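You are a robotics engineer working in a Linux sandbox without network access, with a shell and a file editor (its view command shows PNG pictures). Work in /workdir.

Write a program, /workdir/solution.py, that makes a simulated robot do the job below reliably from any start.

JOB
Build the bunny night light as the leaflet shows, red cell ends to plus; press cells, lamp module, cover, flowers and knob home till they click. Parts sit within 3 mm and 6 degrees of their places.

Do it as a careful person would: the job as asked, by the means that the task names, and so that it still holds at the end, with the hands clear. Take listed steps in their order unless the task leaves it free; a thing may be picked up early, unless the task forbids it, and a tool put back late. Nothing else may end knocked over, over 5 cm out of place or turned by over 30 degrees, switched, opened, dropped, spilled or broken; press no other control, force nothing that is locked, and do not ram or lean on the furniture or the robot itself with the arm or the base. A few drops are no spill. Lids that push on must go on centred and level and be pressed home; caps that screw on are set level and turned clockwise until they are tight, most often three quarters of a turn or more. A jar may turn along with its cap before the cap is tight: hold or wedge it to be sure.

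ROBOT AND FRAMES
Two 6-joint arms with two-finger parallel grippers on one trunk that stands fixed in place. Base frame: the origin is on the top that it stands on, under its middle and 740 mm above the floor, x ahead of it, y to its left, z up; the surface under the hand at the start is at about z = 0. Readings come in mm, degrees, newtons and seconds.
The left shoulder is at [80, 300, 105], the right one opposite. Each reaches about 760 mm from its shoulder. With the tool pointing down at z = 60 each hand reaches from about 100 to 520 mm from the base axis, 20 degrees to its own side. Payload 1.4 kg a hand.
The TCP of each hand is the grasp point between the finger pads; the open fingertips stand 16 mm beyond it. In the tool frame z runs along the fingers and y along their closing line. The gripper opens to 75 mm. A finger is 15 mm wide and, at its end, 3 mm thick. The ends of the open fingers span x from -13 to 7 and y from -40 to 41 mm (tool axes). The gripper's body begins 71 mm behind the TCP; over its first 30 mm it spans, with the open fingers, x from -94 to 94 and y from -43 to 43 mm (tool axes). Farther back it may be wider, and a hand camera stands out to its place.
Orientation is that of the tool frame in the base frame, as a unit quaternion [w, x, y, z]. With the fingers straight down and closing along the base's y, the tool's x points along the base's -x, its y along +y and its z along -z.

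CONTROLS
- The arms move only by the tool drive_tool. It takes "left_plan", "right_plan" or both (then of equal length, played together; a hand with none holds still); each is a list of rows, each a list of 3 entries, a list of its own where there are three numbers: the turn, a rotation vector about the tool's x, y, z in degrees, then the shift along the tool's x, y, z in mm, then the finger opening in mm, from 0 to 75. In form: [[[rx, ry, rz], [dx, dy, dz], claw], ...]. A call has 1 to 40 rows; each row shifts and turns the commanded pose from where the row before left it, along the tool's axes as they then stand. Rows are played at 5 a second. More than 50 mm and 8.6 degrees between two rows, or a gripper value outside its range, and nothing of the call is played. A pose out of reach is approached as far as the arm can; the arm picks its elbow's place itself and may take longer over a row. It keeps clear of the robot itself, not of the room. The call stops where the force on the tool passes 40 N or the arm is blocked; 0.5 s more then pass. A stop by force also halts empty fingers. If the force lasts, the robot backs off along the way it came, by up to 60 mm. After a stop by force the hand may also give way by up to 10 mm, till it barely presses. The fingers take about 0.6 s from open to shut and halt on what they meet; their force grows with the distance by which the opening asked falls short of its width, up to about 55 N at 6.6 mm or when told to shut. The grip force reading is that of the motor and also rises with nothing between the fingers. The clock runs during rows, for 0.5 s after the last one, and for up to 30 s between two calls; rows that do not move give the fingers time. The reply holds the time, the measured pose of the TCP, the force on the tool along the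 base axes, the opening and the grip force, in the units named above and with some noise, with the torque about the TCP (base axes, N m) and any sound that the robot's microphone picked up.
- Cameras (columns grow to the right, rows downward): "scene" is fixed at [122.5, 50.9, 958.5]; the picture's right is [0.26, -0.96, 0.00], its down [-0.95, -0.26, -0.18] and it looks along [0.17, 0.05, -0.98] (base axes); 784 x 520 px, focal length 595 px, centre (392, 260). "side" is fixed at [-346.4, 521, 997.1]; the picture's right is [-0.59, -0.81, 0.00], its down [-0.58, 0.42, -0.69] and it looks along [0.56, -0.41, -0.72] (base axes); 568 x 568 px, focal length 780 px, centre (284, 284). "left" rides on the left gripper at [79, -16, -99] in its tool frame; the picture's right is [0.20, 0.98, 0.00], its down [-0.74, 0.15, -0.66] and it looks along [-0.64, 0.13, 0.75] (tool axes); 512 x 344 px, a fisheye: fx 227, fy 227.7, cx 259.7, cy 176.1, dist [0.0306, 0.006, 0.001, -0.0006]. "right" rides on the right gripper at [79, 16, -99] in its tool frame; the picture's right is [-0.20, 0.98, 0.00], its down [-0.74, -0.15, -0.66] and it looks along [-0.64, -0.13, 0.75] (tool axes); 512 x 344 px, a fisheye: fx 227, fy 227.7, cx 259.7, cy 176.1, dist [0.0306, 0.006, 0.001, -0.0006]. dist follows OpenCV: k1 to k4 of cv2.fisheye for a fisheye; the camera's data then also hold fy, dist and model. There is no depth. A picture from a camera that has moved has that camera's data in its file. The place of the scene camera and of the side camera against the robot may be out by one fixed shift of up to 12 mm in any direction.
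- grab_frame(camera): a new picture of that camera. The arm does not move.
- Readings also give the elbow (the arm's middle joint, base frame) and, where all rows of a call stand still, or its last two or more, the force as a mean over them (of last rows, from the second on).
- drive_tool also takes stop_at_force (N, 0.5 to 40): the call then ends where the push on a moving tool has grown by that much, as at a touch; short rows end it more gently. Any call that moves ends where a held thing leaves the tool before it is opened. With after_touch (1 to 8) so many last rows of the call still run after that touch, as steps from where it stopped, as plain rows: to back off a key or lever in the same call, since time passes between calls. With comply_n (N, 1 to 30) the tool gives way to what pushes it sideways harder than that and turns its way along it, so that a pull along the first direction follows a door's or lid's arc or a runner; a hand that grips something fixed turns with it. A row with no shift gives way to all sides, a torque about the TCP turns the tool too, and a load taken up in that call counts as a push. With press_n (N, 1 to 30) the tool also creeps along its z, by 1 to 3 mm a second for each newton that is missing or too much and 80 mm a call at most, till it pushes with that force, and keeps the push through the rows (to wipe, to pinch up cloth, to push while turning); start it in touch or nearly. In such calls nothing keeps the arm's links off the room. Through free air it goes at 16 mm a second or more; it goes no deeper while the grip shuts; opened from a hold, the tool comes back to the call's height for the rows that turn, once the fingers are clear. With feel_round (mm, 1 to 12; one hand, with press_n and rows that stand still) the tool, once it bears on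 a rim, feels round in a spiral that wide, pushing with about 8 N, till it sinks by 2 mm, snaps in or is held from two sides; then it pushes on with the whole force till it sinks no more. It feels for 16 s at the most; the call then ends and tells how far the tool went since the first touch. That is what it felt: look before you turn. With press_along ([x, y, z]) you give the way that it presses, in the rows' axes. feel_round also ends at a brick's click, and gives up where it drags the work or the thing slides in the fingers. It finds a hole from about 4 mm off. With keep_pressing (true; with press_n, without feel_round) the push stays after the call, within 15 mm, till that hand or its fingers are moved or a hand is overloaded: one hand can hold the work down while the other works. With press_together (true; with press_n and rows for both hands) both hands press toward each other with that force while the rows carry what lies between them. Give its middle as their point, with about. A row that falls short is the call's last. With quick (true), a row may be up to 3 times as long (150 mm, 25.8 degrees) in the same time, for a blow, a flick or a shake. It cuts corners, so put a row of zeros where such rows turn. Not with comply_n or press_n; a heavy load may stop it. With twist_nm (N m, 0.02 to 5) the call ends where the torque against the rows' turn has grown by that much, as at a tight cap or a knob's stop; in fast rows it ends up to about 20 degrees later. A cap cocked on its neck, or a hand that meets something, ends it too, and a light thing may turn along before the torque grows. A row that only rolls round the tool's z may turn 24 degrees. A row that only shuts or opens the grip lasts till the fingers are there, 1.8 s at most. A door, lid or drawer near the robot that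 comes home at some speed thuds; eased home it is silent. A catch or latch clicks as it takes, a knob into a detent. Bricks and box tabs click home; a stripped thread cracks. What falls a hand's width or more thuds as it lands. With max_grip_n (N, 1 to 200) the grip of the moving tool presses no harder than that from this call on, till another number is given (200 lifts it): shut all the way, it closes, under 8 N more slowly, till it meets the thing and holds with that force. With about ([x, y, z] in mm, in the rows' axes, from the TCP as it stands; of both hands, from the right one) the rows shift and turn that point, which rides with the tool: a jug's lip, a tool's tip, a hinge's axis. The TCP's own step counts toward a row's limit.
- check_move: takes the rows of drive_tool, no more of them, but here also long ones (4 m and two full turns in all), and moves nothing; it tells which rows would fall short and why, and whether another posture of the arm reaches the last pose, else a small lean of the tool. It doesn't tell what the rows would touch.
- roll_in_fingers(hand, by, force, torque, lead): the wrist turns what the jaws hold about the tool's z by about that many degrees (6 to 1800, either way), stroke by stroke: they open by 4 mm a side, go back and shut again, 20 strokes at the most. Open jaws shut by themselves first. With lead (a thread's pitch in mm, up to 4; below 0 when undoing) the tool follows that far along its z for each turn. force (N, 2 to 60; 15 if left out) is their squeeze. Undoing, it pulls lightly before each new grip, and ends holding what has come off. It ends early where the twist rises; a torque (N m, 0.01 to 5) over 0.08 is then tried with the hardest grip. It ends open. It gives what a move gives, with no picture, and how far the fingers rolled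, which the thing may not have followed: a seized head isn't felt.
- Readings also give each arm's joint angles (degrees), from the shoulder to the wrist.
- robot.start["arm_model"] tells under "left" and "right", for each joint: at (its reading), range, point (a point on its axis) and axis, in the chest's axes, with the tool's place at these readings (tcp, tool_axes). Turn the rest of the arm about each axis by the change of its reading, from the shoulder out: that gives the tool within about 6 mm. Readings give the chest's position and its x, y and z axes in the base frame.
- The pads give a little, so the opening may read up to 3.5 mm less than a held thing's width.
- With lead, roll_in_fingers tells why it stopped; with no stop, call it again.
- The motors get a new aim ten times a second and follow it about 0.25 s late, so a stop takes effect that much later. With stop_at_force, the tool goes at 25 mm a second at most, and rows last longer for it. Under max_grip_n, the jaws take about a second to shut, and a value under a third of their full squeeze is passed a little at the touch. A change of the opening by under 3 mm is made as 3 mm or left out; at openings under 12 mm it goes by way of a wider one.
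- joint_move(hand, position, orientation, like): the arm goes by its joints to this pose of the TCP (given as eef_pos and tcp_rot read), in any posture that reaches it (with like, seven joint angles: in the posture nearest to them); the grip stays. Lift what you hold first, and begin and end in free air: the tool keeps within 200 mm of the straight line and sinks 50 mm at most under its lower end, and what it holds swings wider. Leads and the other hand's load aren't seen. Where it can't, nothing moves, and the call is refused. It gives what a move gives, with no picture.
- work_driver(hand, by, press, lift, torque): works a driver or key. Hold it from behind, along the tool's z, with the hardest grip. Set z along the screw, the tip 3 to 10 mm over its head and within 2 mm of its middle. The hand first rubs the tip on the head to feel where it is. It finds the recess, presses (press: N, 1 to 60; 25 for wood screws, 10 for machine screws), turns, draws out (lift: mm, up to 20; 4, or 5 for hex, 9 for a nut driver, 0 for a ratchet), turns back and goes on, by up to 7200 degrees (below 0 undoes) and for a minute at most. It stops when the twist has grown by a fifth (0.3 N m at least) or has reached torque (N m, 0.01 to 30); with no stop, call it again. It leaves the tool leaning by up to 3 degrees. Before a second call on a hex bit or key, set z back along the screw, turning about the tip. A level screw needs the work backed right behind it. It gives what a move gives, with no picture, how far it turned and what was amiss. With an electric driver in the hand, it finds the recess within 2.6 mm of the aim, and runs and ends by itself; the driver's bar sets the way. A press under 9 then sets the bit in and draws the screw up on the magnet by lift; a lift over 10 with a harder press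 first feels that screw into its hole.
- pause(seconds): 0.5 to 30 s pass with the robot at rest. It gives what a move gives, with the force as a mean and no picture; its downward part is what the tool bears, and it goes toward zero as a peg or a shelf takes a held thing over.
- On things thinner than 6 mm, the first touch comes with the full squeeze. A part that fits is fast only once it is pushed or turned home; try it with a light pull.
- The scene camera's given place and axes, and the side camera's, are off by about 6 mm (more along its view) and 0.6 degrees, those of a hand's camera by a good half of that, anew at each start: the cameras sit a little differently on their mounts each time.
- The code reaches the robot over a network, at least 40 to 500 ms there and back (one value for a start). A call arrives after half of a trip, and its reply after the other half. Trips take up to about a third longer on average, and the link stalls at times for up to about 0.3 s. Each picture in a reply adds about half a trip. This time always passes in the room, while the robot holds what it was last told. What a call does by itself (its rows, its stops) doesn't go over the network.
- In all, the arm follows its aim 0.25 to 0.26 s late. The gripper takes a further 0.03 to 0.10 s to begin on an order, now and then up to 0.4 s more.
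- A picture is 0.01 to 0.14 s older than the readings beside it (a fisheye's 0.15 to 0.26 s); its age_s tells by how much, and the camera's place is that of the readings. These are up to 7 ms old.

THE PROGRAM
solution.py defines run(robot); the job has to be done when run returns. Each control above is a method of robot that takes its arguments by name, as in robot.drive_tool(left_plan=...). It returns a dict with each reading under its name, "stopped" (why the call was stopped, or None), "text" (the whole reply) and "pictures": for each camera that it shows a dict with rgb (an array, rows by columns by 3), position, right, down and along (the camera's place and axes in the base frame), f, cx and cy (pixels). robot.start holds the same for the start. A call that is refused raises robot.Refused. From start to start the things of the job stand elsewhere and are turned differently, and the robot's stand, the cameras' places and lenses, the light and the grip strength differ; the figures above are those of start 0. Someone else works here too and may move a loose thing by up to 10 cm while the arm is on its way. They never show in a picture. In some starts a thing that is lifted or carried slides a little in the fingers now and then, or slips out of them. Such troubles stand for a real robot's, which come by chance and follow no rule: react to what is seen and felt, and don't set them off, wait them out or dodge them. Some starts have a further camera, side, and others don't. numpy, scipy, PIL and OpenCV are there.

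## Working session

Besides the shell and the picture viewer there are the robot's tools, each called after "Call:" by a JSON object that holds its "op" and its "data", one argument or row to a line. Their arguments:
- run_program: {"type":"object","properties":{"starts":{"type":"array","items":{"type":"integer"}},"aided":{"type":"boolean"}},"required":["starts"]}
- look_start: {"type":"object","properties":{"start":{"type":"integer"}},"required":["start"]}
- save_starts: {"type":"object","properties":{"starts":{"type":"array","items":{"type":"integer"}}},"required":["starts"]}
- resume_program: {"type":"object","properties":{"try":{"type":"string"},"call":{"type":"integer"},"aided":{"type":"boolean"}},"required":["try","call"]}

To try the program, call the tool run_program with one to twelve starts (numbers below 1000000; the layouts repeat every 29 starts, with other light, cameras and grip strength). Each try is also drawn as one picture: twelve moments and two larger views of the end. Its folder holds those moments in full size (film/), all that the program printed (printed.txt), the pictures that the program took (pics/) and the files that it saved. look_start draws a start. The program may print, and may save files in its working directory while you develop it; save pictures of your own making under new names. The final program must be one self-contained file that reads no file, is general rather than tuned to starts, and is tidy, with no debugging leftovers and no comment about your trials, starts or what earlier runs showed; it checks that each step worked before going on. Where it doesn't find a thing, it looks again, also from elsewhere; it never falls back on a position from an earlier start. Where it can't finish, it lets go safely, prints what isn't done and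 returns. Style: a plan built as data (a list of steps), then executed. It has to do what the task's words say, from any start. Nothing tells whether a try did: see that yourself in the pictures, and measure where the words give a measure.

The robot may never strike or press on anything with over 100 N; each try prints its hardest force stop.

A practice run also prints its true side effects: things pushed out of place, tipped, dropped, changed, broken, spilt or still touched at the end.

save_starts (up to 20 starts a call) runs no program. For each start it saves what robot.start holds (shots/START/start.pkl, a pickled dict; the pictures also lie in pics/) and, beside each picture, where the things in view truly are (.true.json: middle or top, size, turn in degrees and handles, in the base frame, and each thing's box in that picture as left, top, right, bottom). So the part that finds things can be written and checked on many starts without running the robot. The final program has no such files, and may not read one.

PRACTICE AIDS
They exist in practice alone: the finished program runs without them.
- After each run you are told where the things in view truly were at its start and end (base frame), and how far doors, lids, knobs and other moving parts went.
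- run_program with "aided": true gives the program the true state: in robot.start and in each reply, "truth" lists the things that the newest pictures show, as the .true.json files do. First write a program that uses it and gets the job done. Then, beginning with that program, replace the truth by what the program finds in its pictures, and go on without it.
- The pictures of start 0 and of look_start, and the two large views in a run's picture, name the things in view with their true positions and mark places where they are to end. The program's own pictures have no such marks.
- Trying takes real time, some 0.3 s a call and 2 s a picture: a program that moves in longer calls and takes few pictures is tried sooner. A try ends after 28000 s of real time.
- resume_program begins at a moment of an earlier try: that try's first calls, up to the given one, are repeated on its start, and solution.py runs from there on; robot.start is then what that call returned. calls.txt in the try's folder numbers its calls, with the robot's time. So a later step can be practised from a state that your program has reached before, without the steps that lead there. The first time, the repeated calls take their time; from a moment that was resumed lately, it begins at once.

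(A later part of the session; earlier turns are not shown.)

Call:
{"op": "run_program", "data": {
  "starts": [221,222,223,228,230,231,4711,9002,31337,77777,123456,500001]
}}

```text
start 221: the program ran to its end; ended at 570 s after 232 calls; force stops 0; side effects: none; picture: runs/038_start221/film.png
truly, at the start (base frame, mm): night light base middle [271.0, 1.0, 29.0], turned 171.0 degrees; yellow diffuser middle [397.0, -247.0, 27.0], turned -79.0 degrees; hollow bunny shade middle [197.0, 175.0, 43.0], turned 68.0 degrees; battery cell middle [302.0, -161.0, 16.0], turned -80.0 degrees; battery cell middle [346.0, -154.0, 16.0], turned -80.0 degrees; lamp module middle [333.0, -252.0, 25.0], turned -80.0 degrees; green lamp cover middle [373.0, 208.0, 32.0], turned -30.0 degrees; wooden dimmer knob middle [403.0, -180.0, 18.0], turned -80.0 degrees; pink flower peg middle [452.0, -131.0, 16.0], turned -80.0 degrees; pink flower peg middle [461.0, -185.0, 16.0], turned -80.0 degrees; pink flower peg middle [470.0, -239.0, 16.0], turned -80.0 degrees; night light fittings board middle [385.0, -203.0, 6.0], turned -80.0 degrees; night light cover board middle [344.0, 208.0, 5.0], turned -86.0 degrees; night light leaflet middle [619.0, 10.0, 133.0], turned -87.0 degrees
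truly, at the end (base frame, mm): night light base middle [272.0, 1.0, 29.0], turned 171.0 degrees; yellow diffuser middle [272.0, 1.0, 64.0], turned -124.0 degrees; hollow bunny shade middle [283.0, 0.0, 98.0], turned 169.0 degrees; battery cell middle [277.0, 31.0, 25.0], turned 171.0 degrees; battery cell middle [267.0, -30.0, 25.0], turned 171.0 degrees; lamp module middle [272.0, 1.0, 39.0], turned 171.0 degrees; green lamp cover middle [272.0, 1.0, 37.0], turned 171.0 degrees; wooden dimmer knob middle [230.0, 42.0, 56.0], turned 95.0 degrees; pink flower peg middle [298.0, 40.0, 53.0], turned 170.0 degrees; pink flower peg middle [265.0, 45.0, 53.0], turned 172.0 degrees; pink flower peg middle [329.0, 28.0, 53.0], turned -70.0 degrees; night light cover board middle [344.0, 208.0, 5.0], turned -86.0 degrees; night light fittings board middle [385.0, -203.0, 6.0], turned -80.0 degrees
The night light is built.

start 222: the program ran to its end; ended at 786 s after 327 calls; force stops 0; side effects: none; picture: runs/038_start222/film.png
truly, at the start (base frame, mm): night light base middle [279.0, 92.0, 29.0], turned -80.0 degrees; yellow diffuser middle [360.0, -148.0, 27.0], turned -82.0 degrees; hollow bunny shade middle [370.0, 266.0, 47.0], turned 105.0 degrees; battery cell middle [269.0, -58.0, 16.0], turned -83.0 degrees; battery cell middle [314.0, -53.0, 16.0], turned -83.0 degrees; lamp module middle [295.0, -150.0, 25.0], turned -83.0 degrees; green lamp cover middle [352.0, 401.0, 32.0], turned -94.0 degrees; wooden dimmer knob middle [369.0, -81.0, 18.0], turned -83.0 degrees; pink flower peg middle [420.0, -35.0, 16.0], turned -83.0 degrees; pink flower peg middle [427.0, -90.0, 16.0], turned -83.0 degrees; pink flower peg middle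 [433.0, -145.0, 16.0], turned -83.0 degrees; night light cover board middle [313.0, 330.0, 5.0], turned -85.0 degrees; night light fittings board middle [350.0, -104.0, 6.0], turned -83.0 degrees; night light leaflet middle [585.0, 141.0, 133.0], turned -91.0 degrees
truly, at the end (base frame, mm): night light base middle [253.0, 90.0, 29.0], turned -83.0 degrees; yellow diffuser middle [253.0, 89.0, 64.0], turned 41.0 degrees; hollow bunny shade middle [252.0, 99.0, 98.0], turned -81.0 degrees; battery cell middle [284.0, 94.0, 25.0], turned -83.0 degrees; battery cell middle [223.0, 86.0, 25.0], turned -83.0 degrees; lamp module middle [253.0, 90.0, 39.0], turned 97.0 degrees; green lamp cover middle [253.0, 90.0, 37.0], turned -83.0 degrees; wooden dimmer knob middle [226.0, 38.0, 56.0], turned -106.0 degrees; pink flower peg middle [213.0, 70.0, 53.0], turned -24.0 degrees; pink flower peg middle [208.0, 103.0, 53.0], turned -83.0 degrees; pink flower peg middle [211.0, 137.0, 53.0], turned -24.0 degrees; night light cover board middle [313.0, 330.0, 5.0], turned -85.0 degrees
second cell: the cell would not go home
second cell: the base is not where it was
The night light is built.

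start 223: the program ran to its end; ended at 565 s after 212 calls; force stops 0; side effects: none; picture: runs/038_start223/film.png
truly, at the start (base frame, mm): night light base middle [265.0, 111.0, 29.0], turned -92.0 degrees; yellow diffuser middle [325.0, -131.0, 27.0], turned -87.0 degrees; hollow bunny shade middle [243.0, 369.0, 47.0], turned 65.0 degrees; battery cell middle [243.0, -33.0, 16.0], turned -89.0 degrees; battery cell middle [288.0, -32.0, 16.0], turned -89.0 degrees; lamp module middle [260.0, -128.0, 25.0], turned -89.0 degrees; green lamp cover middle [375.0, 414.0, 32.0], turned -87.0 degrees; wooden dimmer knob middle [341.0, -66.0, 18.0], turned -89.0 degrees; pink flower peg middle [396.0, -24.0, 16.0], turned -89.0 degrees; pink flower peg middle [397.0, -79.0, 16.0], turned -89.0 degrees; pink flower peg middle [398.0, -134.0, 16.0], turned -89.0 degrees; night light cover board middle [329.0, 344.0, 5.0], turned -85.0 degrees; night light fittings board middle [319.0, -86.0, 6.0], turned -89.0 degrees; night light leaflet middle [595.0, 56.0, 133.0], turned -92.0 degrees
truly, at the end (base frame, mm): night light base middle [265.0, 110.0, 29.0], turned -92.0 degrees; yellow diffuser middle [265.0, 109.0, 64.0], turned 178.0 degrees; hollow bunny shade middle [266.0, 120.0, 98.0], turned -95.0 degrees; battery cell middle [296.0, 109.0, 25.0], turned -91.0 degrees; battery cell middle [234.0, 111.0, 25.0], turned -92.0 degrees; lamp module middle [265.0, 110.0, 39.0], turned -92.0 degrees; green lamp cover middle [265.0, 110.0, 37.0], turned -91.0 degrees; wooden dimmer knob middle [230.0, 63.0, 56.0], turned -115.0 degrees; pink flower peg middle [230.0, 163.0, 53.0], turned -33.0 degrees; pink flower peg middle [222.0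, 97.0, 53.0], turned -33.0 degrees; pink flower peg middle [223.0, 130.0, 53.0], turned -150.0 degrees; night light cover board middle [329.0, 344.0, 5.0], turned -85.0 degrees
The night light is built.

start 228: the program ran to its end; ended at 769 s after 285 calls; force stops 0; side effects: none; picture: runs/038_start228/film.png
truly, at the start (base frame, mm): night light base middle [326.0, 44.0, 29.0], turned -112.0 degrees; yellow diffuser middle [352.0, -215.0, 27.0], turned -94.0 degrees; hollow bunny shade middle [291.0, 203.0, 47.0], turned 136.0 degrees; battery cell middle [283.0, -107.0, 16.0], turned -96.0 degrees; battery cell middle [328.0, -112.0, 16.0], turned -96.0 degrees; lamp module middle [288.0, -203.0, 25.0], turned -96.0 degrees; green lamp cover middle [470.0, 244.0, 32.0], turned -99.0 degrees; wooden dimmer knob middle [376.0, -152.0, 18.0], turned -96.0 degrees; pink flower peg middle [436.0, -119.0, 16.0], turned -96.0 degrees; pink flower peg middle [430.0, -173.0, 16.0], turned -96.0 degrees; pink flower peg middle [424.0, -228.0, 16.0], turned -96.0 degrees; night light cover board middle [421.0, 252.0, 5.0], turned -99.0 degrees; night light fittings board middle [352.0, -170.0, 6.0], turned -96.0 degrees; night light leaflet middle [674.0, 106.0, 133.0], turned -94.0 degrees
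truly, at the end (base frame, mm): night light base middle [326.0, 43.0, 29.0], turned -112.0 degrees; yellow diffuser middle [327.0, 43.0, 64.0], turned 69.0 degrees; hollow bunny shade middle [331.0, 53.0, 98.0], turned -110.0 degrees; battery cell middle [355.0, 32.0, 25.0], turned -112.0 degrees; battery cell middle [297.0, 55.0, 25.0], turned -112.0 degrees; lamp module middle [326.0, 43.0, 39.0], turned -113.0 degrees; green lamp cover middle [326.0, 43.0, 37.0], turned -111.0 degrees; wooden dimmer knob middle [277.0, 11.0, 56.0], turned -156.0 degrees; pink flower peg middle [281.0, 46.0, 53.0], turned -51.0 degrees; pink flower peg middle [311.0, 105.0, 53.0], turned 129.0 degrees; pink flower peg middle [293.0, 77.0, 53.0], turned -172.0 degrees; night light cover board middle [421.0, 252.0, 5.0], turned -99.0 degrees; night light fittings board middle [351.0, -170.0, 6.0], turned -96.0 degrees
bunny: the bunny does not sit in its place
The night light is built.

start 230: the program ran to its end; ended at 571 s after 236 calls; force stops 0; side effects: none; picture: runs/038_start230/film.png
truly, at the start (base frame, mm): night light base middle [324.0, -67.0, 29.0], turned -95.0 degrees; yellow diffuser middle [346.0, -335.0, 27.0], turned -93.0 degrees; hollow bunny shade middle [307.0, 65.0, 47.0], turned 142.0 degrees; battery cell middle [275.0, -228.0, 16.0], turned -95.0 degrees; battery cell middle [320.0, -232.0, 16.0], turned -95.0 degrees; lamp module middle [282.0, -324.0, 25.0], turned -95.0 degrees; green lamp cover middle [454.0, 128.0, 32.0], turned -94.0 degrees; wooden dimmer knob middle [368.0, -271.0, 18.0], turned -95.0 degrees; pink flower peg middle [428.0, -236.0, 16.0], turned -95.0 degrees; pink flower peg middle [423.0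, -291.0, 16.0], turned -95.0 degrees; pink flower peg middle [418.0, -346.0, 16.0], turned -95.0 degrees; night light fittings board middle [345.0, -289.0, 6.0], turned -95.0 degrees; night light cover board middle [404.0, 131.0, 5.0], turned -94.0 degrees; night light leaflet middle [652.0, -156.0, 133.0], turned -93.0 degrees
truly, at the end (base frame, mm): night light base middle [325.0, -66.0, 29.0], turned -95.0 degrees; yellow diffuser middle [324.0, -66.0, 64.0], turned -154.0 degrees; hollow bunny shade middle [326.0, -56.0, 98.0], turned -97.0 degrees; battery cell middle [294.0, -63.0, 25.0], turned -95.0 degrees; battery cell middle [356.0, -69.0, 25.0], turned -96.0 degrees; lamp module middle [325.0, -66.0, 39.0], turned -95.0 degrees; green lamp cover middle [325.0, -66.0, 37.0], turned -95.0 degrees; wooden dimmer knob middle [286.0, -111.0, 56.0], turned -162.0 degrees; pink flower peg middle [294.0, -11.0, 53.0], turned -155.0 degrees; pink flower peg middle [280.0, -76.0, 53.0], turned -156.0 degrees; pink flower peg middle [284.0, -43.0, 53.0], turned -35.0 degrees; night light fittings board middle [345.0, -289.0, 6.0], turned -95.0 degrees
third flower: the flower slipped out of the fingers
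The night light is built.

start 231: the program ran to its end; ended at 976 s after 382 calls; force stops 0; side effects: none; picture: runs/038_start231/film.png
truly, at the start (base frame, mm): night light base middle [281.0, 95.0, 29.0], turned -84.0 degrees; yellow diffuser middle [352.0, -152.0, 27.0], turned -84.0 degrees; hollow bunny shade middle [184.0, 237.0, 45.0], turned 77.0 degrees; battery cell middle [265.0, -58.0, 16.0], turned -86.0 degrees; battery cell middle [310.0, -55.0, 16.0], turned -86.0 degrees; lamp module middle [287.0, -151.0, 25.0], turned -86.0 degrees; green lamp cover middle [331.0, 338.0, 32.0], turned 60.0 degrees; wooden dimmer knob middle [365.0, -86.0, 18.0], turned -86.0 degrees; pink flower peg middle [418.0, -43.0, 16.0], turned -86.0 degrees; pink flower peg middle [421.0, -97.0, 16.0], turned -86.0 degrees; pink flower peg middle [425.0, -152.0, 16.0], turned -86.0 degrees; night light cover board middle [300.0, 308.0, 5.0], turned -72.0 degrees; night light fittings board middle [344.0, -108.0, 6.0], turned -86.0 degrees; night light leaflet middle [599.0, 49.0, 133.0], turned -78.0 degrees
truly, at the end (base frame, mm): night light base middle [276.0, 90.0, 29.0], turned -84.0 degrees; yellow diffuser middle [276.0, 91.0, 64.0], turned -83.0 degrees; hollow bunny shade middle [275.0, 101.0, 98.0], turned -83.0 degrees; battery cell middle [307.0, 93.0, 26.0], turned -84.0 degrees; battery cell middle [245.0, 87.0, 25.0], turned -84.0 degrees; lamp module middle [276.0, 90.0, 39.0], turned 96.0 degrees; green lamp cover middle [276.0, 90.0, 37.0], turned -83.0 degrees; wooden dimmer knob middle [247.0, 39.0, 56.0], turned -110.0 degrees; pink flower peg middle [234.0, 138.0, 53.0], turned -85.0 degrees; pink flower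 peg middle [231.0, 104.0, 53.0], turned -84.0 degrees; pink flower peg middle [235.0, 72.0, 53.0], turned -24.0 degrees; night light cover board middle [300.0, 308.0, 5.0], turned -72.0 degrees
first cell: the cell slipped out of the fingers
first cell: the fingers did not close on the cell
first cell: the fingers did not close on the cell
bunny: the bunny slipped out of the fingers
bunny: the bunny slipped out of the fingers
The night light is built.

start 4711: the program ran to its end; ended at 631 s after 248 calls; force stops 0; side effects: none; picture: runs/038_start4711/film.png
truly, at the start (base frame, mm): night light base middle [308.0, -14.0, 29.0], turned -94.0 degrees; yellow diffuser middle [342.0, -287.0, 27.0], turned -92.0 degrees; hollow bunny shade middle [268.0, 351.0, 19.0], turned 17.0 degrees; battery cell middle [269.0, -183.0, 16.0], turned -93.0 degrees; battery cell middle [314.0, -185.0, 16.0], turned -93.0 degrees; lamp module middle [278.0, -278.0, 25.0], turned -93.0 degrees; green lamp cover middle [288.0, 142.0, 32.0], turned -180.0 degrees; wooden dimmer knob middle [363.0, -223.0, 18.0], turned -93.0 degrees; pink flower peg middle [422.0, -187.0, 16.0], turned -93.0 degrees; pink flower peg middle [418.0, -242.0, 16.0], turned -93.0 degrees; pink flower peg middle [415.0, -297.0, 16.0], turned -93.0 degrees; night light fittings board middle [340.0, -242.0, 6.0], turned -93.0 degrees; night light cover board middle [372.0, 187.0, 5.0], turned -87.0 degrees; night light leaflet middle [627.0, -161.0, 133.0], turned -91.0 degrees
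truly, at the end (base frame, mm): night light base middle [310.0, -13.0, 29.0], turned -96.0 degrees; yellow diffuser middle [310.0, -13.0, 64.0], turned -126.0 degrees; hollow bunny shade middle [311.0, -4.0, 98.0], turned -96.0 degrees; battery cell middle [340.0, -16.0, 25.0], turned -96.0 degrees; battery cell middle [279.0, -9.0, 25.0], turned -96.0 degrees; lamp module middle [310.0, -13.0, 39.0], turned -96.0 degrees; green lamp cover middle [310.0, -13.0, 37.0], turned -96.0 degrees; wooden dimmer knob middle [270.0, -56.0, 56.0], turned -128.0 degrees; pink flower peg middle [269.0, 11.0, 53.0], turned -35.0 degrees; pink flower peg middle [265.0, -22.0, 53.0], turned -36.0 degrees; pink flower peg middle [280.0, 43.0, 53.0], turned -156.0 degrees; night light fittings board middle [340.0, -242.0, 6.0], turned -93.0 degrees; night light cover board middle [372.0, 187.0, 5.0], turned -87.0 degrees
The night light is built.

start 9002: the program ran to its end; ended at 585 s after 220 calls; force stops 0; side effects: none; picture: runs/038_start9002/film.png
truly, at the start (base frame, mm): night light base middle [299.0, 8.0, 29.0], turned -91.0 degrees; yellow diffuser middle [340.0, -257.0, 27.0], turned -89.0 degrees; hollow bunny shade middle [415.0, 314.0, 47.0], turned -66.0 degrees; battery cell middle [262.0, -156.0, 16.0], turned -91.0 degrees; battery cell middle [306.0, -157.0, 16.0], turned -91.0 degrees; lamp module middle [275.0, -251.0, 25.0], turned -91.0 degrees; green lamp cover middle [401.0, 167.0, 32.0], turned 1.0 degrees; wooden dimmer knob middle [358.0, -193.0, 18.0], turned -91.0 degrees; pink flower peg middle [415.0, -154.0, 16.0], turned -91.0 degrees; pink flower peg middle [414.0, -209.0, 16.0], turned -91.0 degrees;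 pink flower peg middle [413.0, -263.0, 16.0], turned -91.0 degrees; night light cover board middle [355.0, 221.0, 5.0], turned -87.0 degrees; night light fittings board middle [336.0, -212.0, 6.0], turned -91.0 degrees; night light leaflet middle [619.0, 4.0, 133.0], turned -89.0 degrees
truly, at the end (base frame, mm): night light base middle [299.0, 9.0, 29.0], turned -91.0 degrees; yellow diffuser middle [299.0, 9.0, 64.0], turned -121.0 degrees; hollow bunny shade middle [298.0, 20.0, 98.0], turned -91.0 degrees; battery cell middle [268.0, 9.0, 25.0], turned -91.0 degrees; battery cell middle [330.0, 8.0, 25.0], turned -91.0 degrees; lamp module middle [299.0, 9.0, 39.0], turned -91.0 degrees; green lamp cover middle [299.0, 9.0, 37.0], turned -90.0 degrees; wooden dimmer knob middle [265.0, -39.0, 56.0], turned -154.0 degrees; pink flower peg middle [256.0, 28.0, 53.0], turned -30.0 degrees; pink flower peg middle [256.0, -5.0, 53.0], turned -152.0 degrees; pink flower peg middle [263.0, 61.0, 53.0], turned -151.0 degrees; night light cover board middle [355.0, 221.0, 5.0], turned -87.0 degrees; night light fittings board middle [335.0, -212.0, 6.0], turned -91.0 degrees
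The night light is built.

start 31337: the program ran to its end; ended at 544 s after 206 calls; force stops 0; side effects: none; picture: runs/038_start31337/film.png
truly, at the start (base frame, mm): night light base middle [255.0, 57.0, 29.0], turned -166.0 degrees; yellow diffuser middle [390.0, -201.0, 27.0], turned -88.0 degrees; hollow bunny shade middle [307.0, 206.0, 47.0], turned 112.0 degrees; battery cell middle [310.0, -101.0, 16.0], turned -90.0 degrees; battery cell middle [355.0, -101.0, 16.0], turned -90.0 degrees; lamp module middle [325.0, -196.0, 25.0], turned -90.0 degrees; green lamp cover middle [403.0, 272.0, 32.0], turned -82.0 degrees; wooden dimmer knob middle [407.0, -136.0, 18.0], turned -90.0 degrees; pink flower peg middle [462.0, -96.0, 16.0], turned -90.0 degrees; pink flower peg middle [463.0, -151.0, 16.0], turned -90.0 degrees; pink flower peg middle [463.0, -206.0, 16.0], turned -90.0 degrees; night light cover board middle [354.0, 265.0, 5.0], turned -82.0 degrees; night light fittings board middle [385.0, -156.0, 6.0], turned -90.0 degrees; night light leaflet middle [644.0, 53.0, 133.0], turned -81.0 degrees
truly, at the end (base frame, mm): night light base middle [255.0, 57.0, 29.0], turned -165.0 degrees; yellow diffuser middle [256.0, 57.0, 64.0], turned -137.0 degrees; hollow bunny shade middle [266.0, 60.0, 98.0], turned -166.0 degrees; battery cell middle [247.0, 86.0, 25.0], turned -166.0 degrees; battery cell middle [263.0, 27.0, 25.0], turned -166.0 degrees; lamp module middle [255.0, 57.0, 39.0], turned 15.0 degrees; green lamp cover middle [255.0, 57.0, 37.0], turned -165.0 degrees; wooden dimmer knob middle [200.0, 77.0, 56.0], turned 76.0 degrees; pink flower peg middle [231.0, 95.0, 53.0], turned -46.0 degrees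; pink flower peg middle [263.0, 103.0, 53.0], turned -47.0 degrees; pink flower peg middle [296.0, 104.0, 53.0], turned -48.0 degrees; night light cover board middle [354.0, 265.0, 5.0], turned -82.0 degrees; night light fittings board middle [385.0, -156.0, 6.0], turned -90.0 degrees
The night light is built.

start 77777: the program ran to its end; ended at 712 s after 291 calls; force stops 0; side effects: none; picture: runs/038_start77777/film.png
truly, at the start (base frame, mm): night light base middle [281.0, 95.0, 29.0], turned -84.0 degrees; yellow diffuser middle [352.0, -152.0, 27.0], turned -84.0 degrees; hollow bunny shade middle [184.0, 237.0, 45.0], turned 77.0 degrees; battery cell middle [265.0, -58.0, 16.0], turned -86.0 degrees; battery cell middle [310.0, -55.0, 16.0], turned -86.0 degrees; lamp module middle [287.0, -151.0, 25.0], turned -86.0 degrees; green lamp cover middle [331.0, 338.0, 32.0], turned 60.0 degrees; wooden dimmer knob middle [365.0, -86.0, 18.0], turned -86.0 degrees; pink flower peg middle [418.0, -43.0, 16.0], turned -86.0 degrees; pink flower peg middle [421.0, -97.0, 16.0], turned -86.0 degrees; pink flower peg middle [425.0, -152.0, 16.0], turned -86.0 degrees; night light cover board middle [300.0, 308.0, 5.0], turned -72.0 degrees; night light fittings board middle [344.0, -108.0, 6.0], turned -86.0 degrees; night light leaflet middle [599.0, 49.0, 133.0], turned -78.0 degrees
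truly, at the end (base frame, mm): night light base middle [280.0, 94.0, 29.0], turned -83.0 degrees; yellow diffuser middle [281.0, 94.0, 64.0], turned 157.0 degrees; hollow bunny shade middle [279.0, 104.0, 98.0], turned -83.0 degrees; battery cell middle [311.0, 98.0, 25.0], turned -83.0 degrees; battery cell middle [250.0, 91.0, 25.0], turned -83.0 degrees; lamp module middle [280.0, 94.0, 39.0], turned 97.0 degrees; green lamp cover middle [280.0, 94.0, 37.0], turned -83.0 degrees; wooden dimmer knob middle [252.0, 43.0, 56.0], turned -114.0 degrees; pink flower peg middle [239.0, 142.0, 53.0], turned -69.0 degrees; pink flower peg middle [239.0, 75.0, 53.0], turned -85.0 degrees; pink flower peg middle [236.0, 108.0, 53.0], turned 156.0 degrees; night light cover board middle [300.0, 308.0, 5.0], turned -72.0 degrees
The night light is built.

start 123456: the program ran to its end; ended at 486 s after 205 calls; force stops 0; side effects: none; picture: runs/038_start123456/film.png
truly, at the start (base frame, mm): night light base middle [284.0, -41.0, 29.0], turned -95.0 degrees; yellow diffuser middle [306.0, -297.0, 27.0], turned -96.0 degrees; hollow bunny shade middle [277.0, 241.0, 47.0], turned 63.0 degrees; battery cell middle [241.0, -186.0, 16.0], turned -98.0 degrees; battery cell middle [286.0, -193.0, 16.0], turned -98.0 degrees; lamp module middle [242.0, -282.0, 25.0], turned -98.0 degrees; green lamp cover middle [400.0, 151.0, 32.0], turned -100.0 degrees; wooden dimmer knob middle [332.0, -235.0, 18.0], turned -98.0 degrees; pink flower peg middle [393.0, -203.0, 16.0], turned -98.0 degrees; pink flower peg middle [386.0, -258.0, 16.0], turned -98.0 degrees; pink flower peg middle [378.0, -312.0, 16.0], turned -98.0 degrees; night light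 fittings board middle [308.0, -251.0, 6.0], turned -98.0 degrees; night light cover board middle [350.0, 160.0, 5.0], turned -100.0 degrees; night light leaflet middle [601.0, -130.0, 133.0], turned -100.0 degrees
truly, at the end (base frame, mm): night light base middle [283.0, -40.0, 29.0], turned -95.0 degrees; yellow diffuser middle [283.0, -40.0, 64.0], turned -126.0 degrees; hollow bunny shade middle [284.0, -31.0, 98.0], turned -97.0 degrees; battery cell middle [252.0, -38.0, 26.0], turned -95.0 degrees; battery cell middle [314.0, -43.0, 25.0], turned -96.0 degrees; lamp module middle [283.0, -41.0, 39.0], turned -95.0 degrees; green lamp cover middle [283.0, -40.0, 37.0], turned -95.0 degrees; wooden dimmer knob middle [245.0, -85.0, 56.0], turned -139.0 degrees; pink flower peg middle [242.0, -17.0, 53.0], turned -36.0 degrees; pink flower peg middle [239.0, -50.0, 53.0], turned -36.0 degrees; pink flower peg middle [252.0, 15.0, 53.0], turned -157.0 degrees; night light fittings board middle [308.0, -252.0, 6.0], turned -99.0 degrees; night light cover board middle [350.0, 160.0, 5.0], turned -100.0 degrees
The night light is built.

start 500001: the program ran to its end; ended at 685 s after 261 calls; force stops 0; side effects: none; picture: runs/038_start500001/film.png
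truly, at the start (base frame, mm): night light base middle [299.0, 8.0, 29.0], turned -91.0 degrees; yellow diffuser middle [340.0, -257.0, 27.0], turned -89.0 degrees; hollow bunny shade middle [415.0, 314.0, 47.0], turned -66.0 degrees; battery cell middle [262.0, -156.0, 16.0], turned -91.0 degrees; battery cell middle [306.0, -157.0, 16.0], turned -91.0 degrees; lamp module middle [275.0, -251.0, 25.0], turned -91.0 degrees; green lamp cover middle [401.0, 167.0, 32.0], turned 1.0 degrees; wooden dimmer knob middle [358.0, -193.0, 18.0], turned -91.0 degrees; pink flower peg middle [415.0, -154.0, 16.0], turned -91.0 degrees; pink flower peg middle [414.0, -209.0, 16.0], turned -91.0 degrees; pink flower peg middle [413.0, -263.0, 16.0], turned -91.0 degrees; night light cover board middle [355.0, 221.0, 5.0], turned -87.0 degrees; night light fittings board middle [336.0, -212.0, 6.0], turned -91.0 degrees; night light leaflet middle [619.0, 4.0, 133.0], turned -89.0 degrees
truly, at the end (base frame, mm): night light base middle [299.0, 8.0, 29.0], turned -91.0 degrees; yellow diffuser middle [300.0, 8.0, 64.0], turned -122.0 degrees; hollow bunny shade middle [300.0, 18.0, 98.0], turned -91.0 degrees; battery cell middle [268.0, 9.0, 25.0], turned -91.0 degrees; battery cell middle [330.0, 8.0, 25.0], turned -91.0 degrees; lamp module middle [299.0, 9.0, 39.0], turned -91.0 degrees; green lamp cover middle [299.0, 8.0, 37.0], turned -91.0 degrees; wooden dimmer knob middle [264.0, -39.0, 56.0], turned -150.0 degrees; pink flower peg middle [256.0, 28.0, 53.0], turned -32.0 degrees; pink flower peg middle [256.0, -5.0, 53.0], turned 27.0 degrees; pink flower peg middle [264.0, 61.0, 53.0], turned -150.0 degrees; night light fittings board middle [335.0, -212.0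, 6.0], turned -91.0 degrees; night light cover board middle [355.0, 221.0, 5.0], turned -87.0 degrees
third flower: the flower slipped out of the fingers
The night light is built.
```

```bash
cd /workdir && ls runs/038_start77777/pics | grep png | tr '\n' ' '; echo; awk '{printf "%s:%s:%s ", $1,$2,substr($4,1,1)}' runs/038_start77777/calls.txt | fold -w 220; echo; echo; ls runs/038_start222/pics | grep png | head -40| tr '\n' ' '; grep -n "FLOWER = " -B2 -A8 src/*.py; grep -n "^class Kind" -A28 src/*.py
```

```text
000_left.png 000_right.png 000_scene.png 000_side.png 004_scene.png 008_left.png 012_left.png 015_left.png 020_left.png 025_left.png 029_left.png 041_left.png 043_left.png 049_left.png 053_left.png 066_right.png 069_right.png 071_right.png 077_right.png 081_right.png 085_right.png 089_right.png 102_left.png 104_left.png 107_left.png 111_left.png 114_left.png 119_left.png 121_left.png 133_left.png 135_left.png 139_left.png 142_left.png 144_left.png 147_left.png 157_left.png 168_left.png 180_right.png 182_right.png 187_right.png 191_right.png 194_right.png 203_right.png 205_right.png 210_right.png 212_right.png 222_right.png 224_right.png 228_right.png 231_right.png 243_right.png 245_right.png 250_right.png 253_right.png 257_right.png 259_right.png 271_right.png 276_left.png 278_left.png 280_left.png 284_left.png 292_left.png 294_left.png 300_left.png 303_left.png 334_left.png 
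1:4.0:d 2:7.5:d 3:7.5:g 4:29.4:d 5:31.5:d 6:31.6:g 7:34.8:d 8:37.2:d 9:37.3:g 10:40.3:d 11:40.4:g 12:41.8:d 13:42.8:d 14:48.4:d 15:48.4:g 16:51.2:d 17:53.6:d 18:56.0:d 19:56.0:g 20:58.9:d 21:61.2:d 22:61.3:g 23:64.5:d 24
:66.9:d 25:69.5:d 26:72.0:d 27:74.6:d 28:75.6:d 29:76.8:d 30:81.8:d 31:81.9:g 32:84.9:d 33:85.0:g 34:86.3:d 35:87.3:d 36:93.0:d 37:93.0:g 38:95.9:d 39:98.2:d 40:98.3:g 41:101.5:d 42:103.9:d 43:106.3:d 44:108.8:d 45:111.4
:d 46:112.6:d 47:113.8:d 48:122.3:d 49:127.8:d 50:127.9:g 51:130.8:d 52:130.9:g 53:134.1:d 54:134.1:g 55:135.4:d 56:136.4:d 57:145.2:d 58:148.9:d 59:149.0:g 60:152.0:d 61:154.4:d 62:154.5:g 63:157.5:d 64:159.9:d 65:162.2
:d 66:162.3:g 67:165.3:d 68:167.7:d 69:167.8:g 70:170.8:d 71:173.6:d 72:177.0:d 73:179.0:d 74:182.7:d 75:183.7:d 76:185.3:d 77:194.4:d 78:195.2:d 79:199.5:d 80:199.6:g 81:202.2:d 82:202.3:g 83:205.2:d 84:205.3:g 85:206.6
:d 86:207.5:d 87:216.0:d 88:216.1:g 89:220.6:d 90:220.7:g 91:223.8:d 92:226.2:d 93:228.6:d 94:228.6:g 95:231.5:d 96:231.6:g 97:237.5:d 98:239.8:d 99:242.2:d 100:244.8:d 101:246.4:d 102:249.3:d 103:250.5:d 104:251.7:d 105
:258.4:d 106:258.4:g 107:261.6:d 108:261.7:g 109:263.1:d 110:264.2:d 111:271.2:d 112:271.4:g 113:274.5:d 114:274.6:g 115:277.7:d 116:277.8:g 117:280.8:d 118:283.1:d 119:283.2:g 120:286.2:d 121:288.5:d 122:291.1:d 123:292
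.7:d 124:294.3:d 125:297.7:d 126:299.0:d 127:301.6:d 128:301.7:g 129:304.6:d 130:307.0:d 131:309.6:d 132:311.1:d 133:312.7:d 134:316.1:d 135:317.4:d 136:320.0:d 137:322.4:d 138:322.4:g 139:325.6:d 140:328.0:d 141:330.4:d
 142:332.9:d 143:335.7:d 144:336.9:d 145:338.1:d 146:347.4:d 147:355.5:d 148:355.6:g 149:358.8:d 150:358.8:g 151:360.2:d 152:361.5:d 153:369.4:d 154:369.4:g 155:372.5:d 156:374.8:d 157:377.2:d 158:377.2:g 159:380.4:d 160
:382.8:d 161:382.9:g 162:385.9:d 163:388.8:d 164:392.2:d 165:395.6:d 166:396.8:d 167:397.9:d 168:406.7:d 169:406.7:g 170:410.0:d 171:410.0:g 172:411.4:d 173:412.4:d 174:418.9:d 175:419.0:g 176:422.0:d 177:422.0:g 178:425
.1:d 179:427.4:d 180:430.2:d 181:433.4:d 182:436.4:d 183:437.5:d 184:438.9:d 185:445.7:d 186:445.8:g 187:448.7:d 188:448.7:g 189:450.6:d 190:451.5:d 191:457.2:d 192:457.3:g 193:460.3:d 194:462.6:d 195:462.7:g 196:465.7:d
 197:468.0:d 198:470.6:d 199:473.4:d 200:476.0:d 201:479.4:d 202:482.1:d 203:483.1:d 204:484.3:d 205:491.1:d 206:491.2:g 207:494.4:d 208:494.5:g 209:496.6:d 210:497.6:d 211:505.1:d 212:505.2:g 213:508.2:d 214:510.6:d 215
:510.6:g 216:513.6:d 217:516.0:d 218:518.4:d 219:518.4:g 220:521.4:d 221:521.5:g 222:525.0:d 223:527.4:d 224:529.6:d 225:532.1:d 226:535.1:d 227:538.1:d 228:541.1:d 229:543.8:d 230:545.0:d 231:546.4:d 232:546.4:g 233:558
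.8:d 234:567.5:d 235:569.4:d 236:569.5:g 237:573.1:d 238:573.2:g 239:576.0:d 240:576.0:g 241:579.2:d 242:580.2:d 243:585.5:d 244:585.7:g 245:588.9:d 246:591.2:d 247:592.2:d 248:594.2:d 249:603.2:d 250:606.0:d 251:606.0:g
 252:612.4:d 253:612.6:g 254:615.7:d 255:616.7:d 256:625.4:d 257:628.4:d 258:628.4:g 259:631.6:d 260:634.0:d 261:634.1:g 262:637.6:d 263:640.0:d 264:642.6:d 265:644.9:d 266:647.3:d 267:649.9:d 268:652.2:d 269:655.0:d 270
:657.4:d 271:659.9:d 272:662.3:d 273:664.7:d 274:667.0:d 275:669.8:d 276:672.2:d 277:675.0:d 278:677.3:d 279:680.1:d 280:682.5:d 281:685.4:d 282:687.8:d 283:690.2:d 284:692.8:d 285:695.1:d 286:697.5:d 287:700.1:d 288:701
.2:d 289:703.8:d 290:703.9:g 291:711.8:d 

000_left.png 000_right.png 000_scene.png 000_side.png 004_scene.png 008_left.png 011_left.png 013_left.png 019_left.png 024_left.png 035_left.png 038_left.png 043_left.png 047_left.png 049_left.png 064_left.png 069_left.png 072_left.png 086_left.png 091_left.png 106_left.png 111_left.png 113_left.png 126_left.png 133_left.png 136_left.png 138_left.png 142_left.png 145_left.png 148_left.png 151_left.png 164_right.png 166_right.png 169_right.png 174_right.png 179_right.png 191_left.png 194_left.png 196_left.png 200_left.png src/b_models.py-166-            pinches=(Pinch((0, 0, 20), 15.5, 6),), clear=12, entry=7, sunk=9, play=1)
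src/b_models.py-167-COVER = Kind("cover", cover_solids(), enough=0.55, pinches=(Pinch((0, 0, 39), 39.5),), clear=56, entry=7, sunk=6)
src/b_models.py:168:FLOWER = Kind("flower", flower_solids(), period=60, pegged=True,
src/b_models.py-169-              lying=((67, 0), (67, 15), (67, 30), (67, 45), (90, 15), (90, 45), (152, 0), (180, 0)),
src/b_models.py-170-              topples=((105, 0),),
src/b_models.py-171-              pinches=(*(Pinch((0, 0, 16), 21, 7, tuple(range(first, 360, 60)), (0, 2.5, 5)) for first in (0, 30)),
src/b_models.py-172-                       Pinch((0, 0, 1), 11, makeshift=True)),
src/b_models.py-173-              clear=12, entry=7, sunk=8.5, play=1.1)
src/b_models.py-174-KNOB = Kind("knob", knob_solids(), period=0, enough=0.38, lying=((90, 0), (180, 0)), topples=((110, 0),), rim=6.5,
src/b_models.py-175-            pinches=(Pinch((0, 0, 10), 21.5),), clear=16, entry=11, sunk=8.6)
src/b_models.py-176-DIFFUSER = Kind("diffuser", diffuser_solids(), period=0, plain=True, enough=0.38,
src/b_models.py:128:class Kind:
src/b_models.py-129-    """What is known of one kind of thing: how it looks, where it is held, and how it goes into its place."""
src/b_models.py-130-    name: str
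src/b_models.py-131-    solids: list
src/b_models.py-132-    period: float = 360.0  # it is the same after this turn; 0: it is round
src/b_models.py-133-    plain: bool = False  # its shading shows no edges
src/b_models.py-134-    enough: float = 0.45  # it is there if this share of its edges is seen
src/b_models.py-135-    lying: tuple = ()  # the ways, each a tilt and a roll, in which it lies when it has fallen over
src/b_models.py-136-    topples: tuple = ()  # the same for ways in which it can be let go, to topple onto a handier side
src/b_models.py-137-    pegged: bool = False  # it stands only in a hole
src/b_models.py-138-    rim: float = 0.0  # where its ends look alike: the radius of the rim round the hollow in its foot
src/b_models.py-139-    pinches: tuple = ()  # the best one first
src/b_models.py-140-    squeeze: float = 200.0
src/b_models.py-141-    clear: float = 0.0  # this far above its place it is free of the night light,
src/b_models.py-142-    entry: float = 0.0  # this far above it it meets its seat,
src/b_models.py-143-    sunk: float = 2.5  # and under this height it has found its way in
src/b_models.py-144-    play: float = 0.5  # it finds that way from about this far off
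src/b_models.py-145-    dip: float = 0.0  # it goes in edge first, tilted by this much
src/b_models.py-146-    clicks: bool = True
src/b_models.py-147-    loose: bool = False  # its seat doesn't centre it
src/b_models.py-148-
src/b_models.py-149-    @functools.cached_property
src/b_models.py-150-    def spins(self):
src/b_models.py-151-        """The turns that leave it as it was."""
src/b_models.py-152-        return np.array([turn(z=angle) for angle in np.arange(0, 360, self.period or 30)])
src/b_models.py-153-
src/b_models.py-154-
src/b_models.py-155-MAT = Kind("cover board", [(slab(95, 120, 8, 0, BOARD), WOOD)], period=180, enough=0.55)
src/b_models.py-156-TRAY = Kind("fittings board", [(slab(100, 110, 8, 0, BOARD), WOOD)], period=180, enough=0.55)
```

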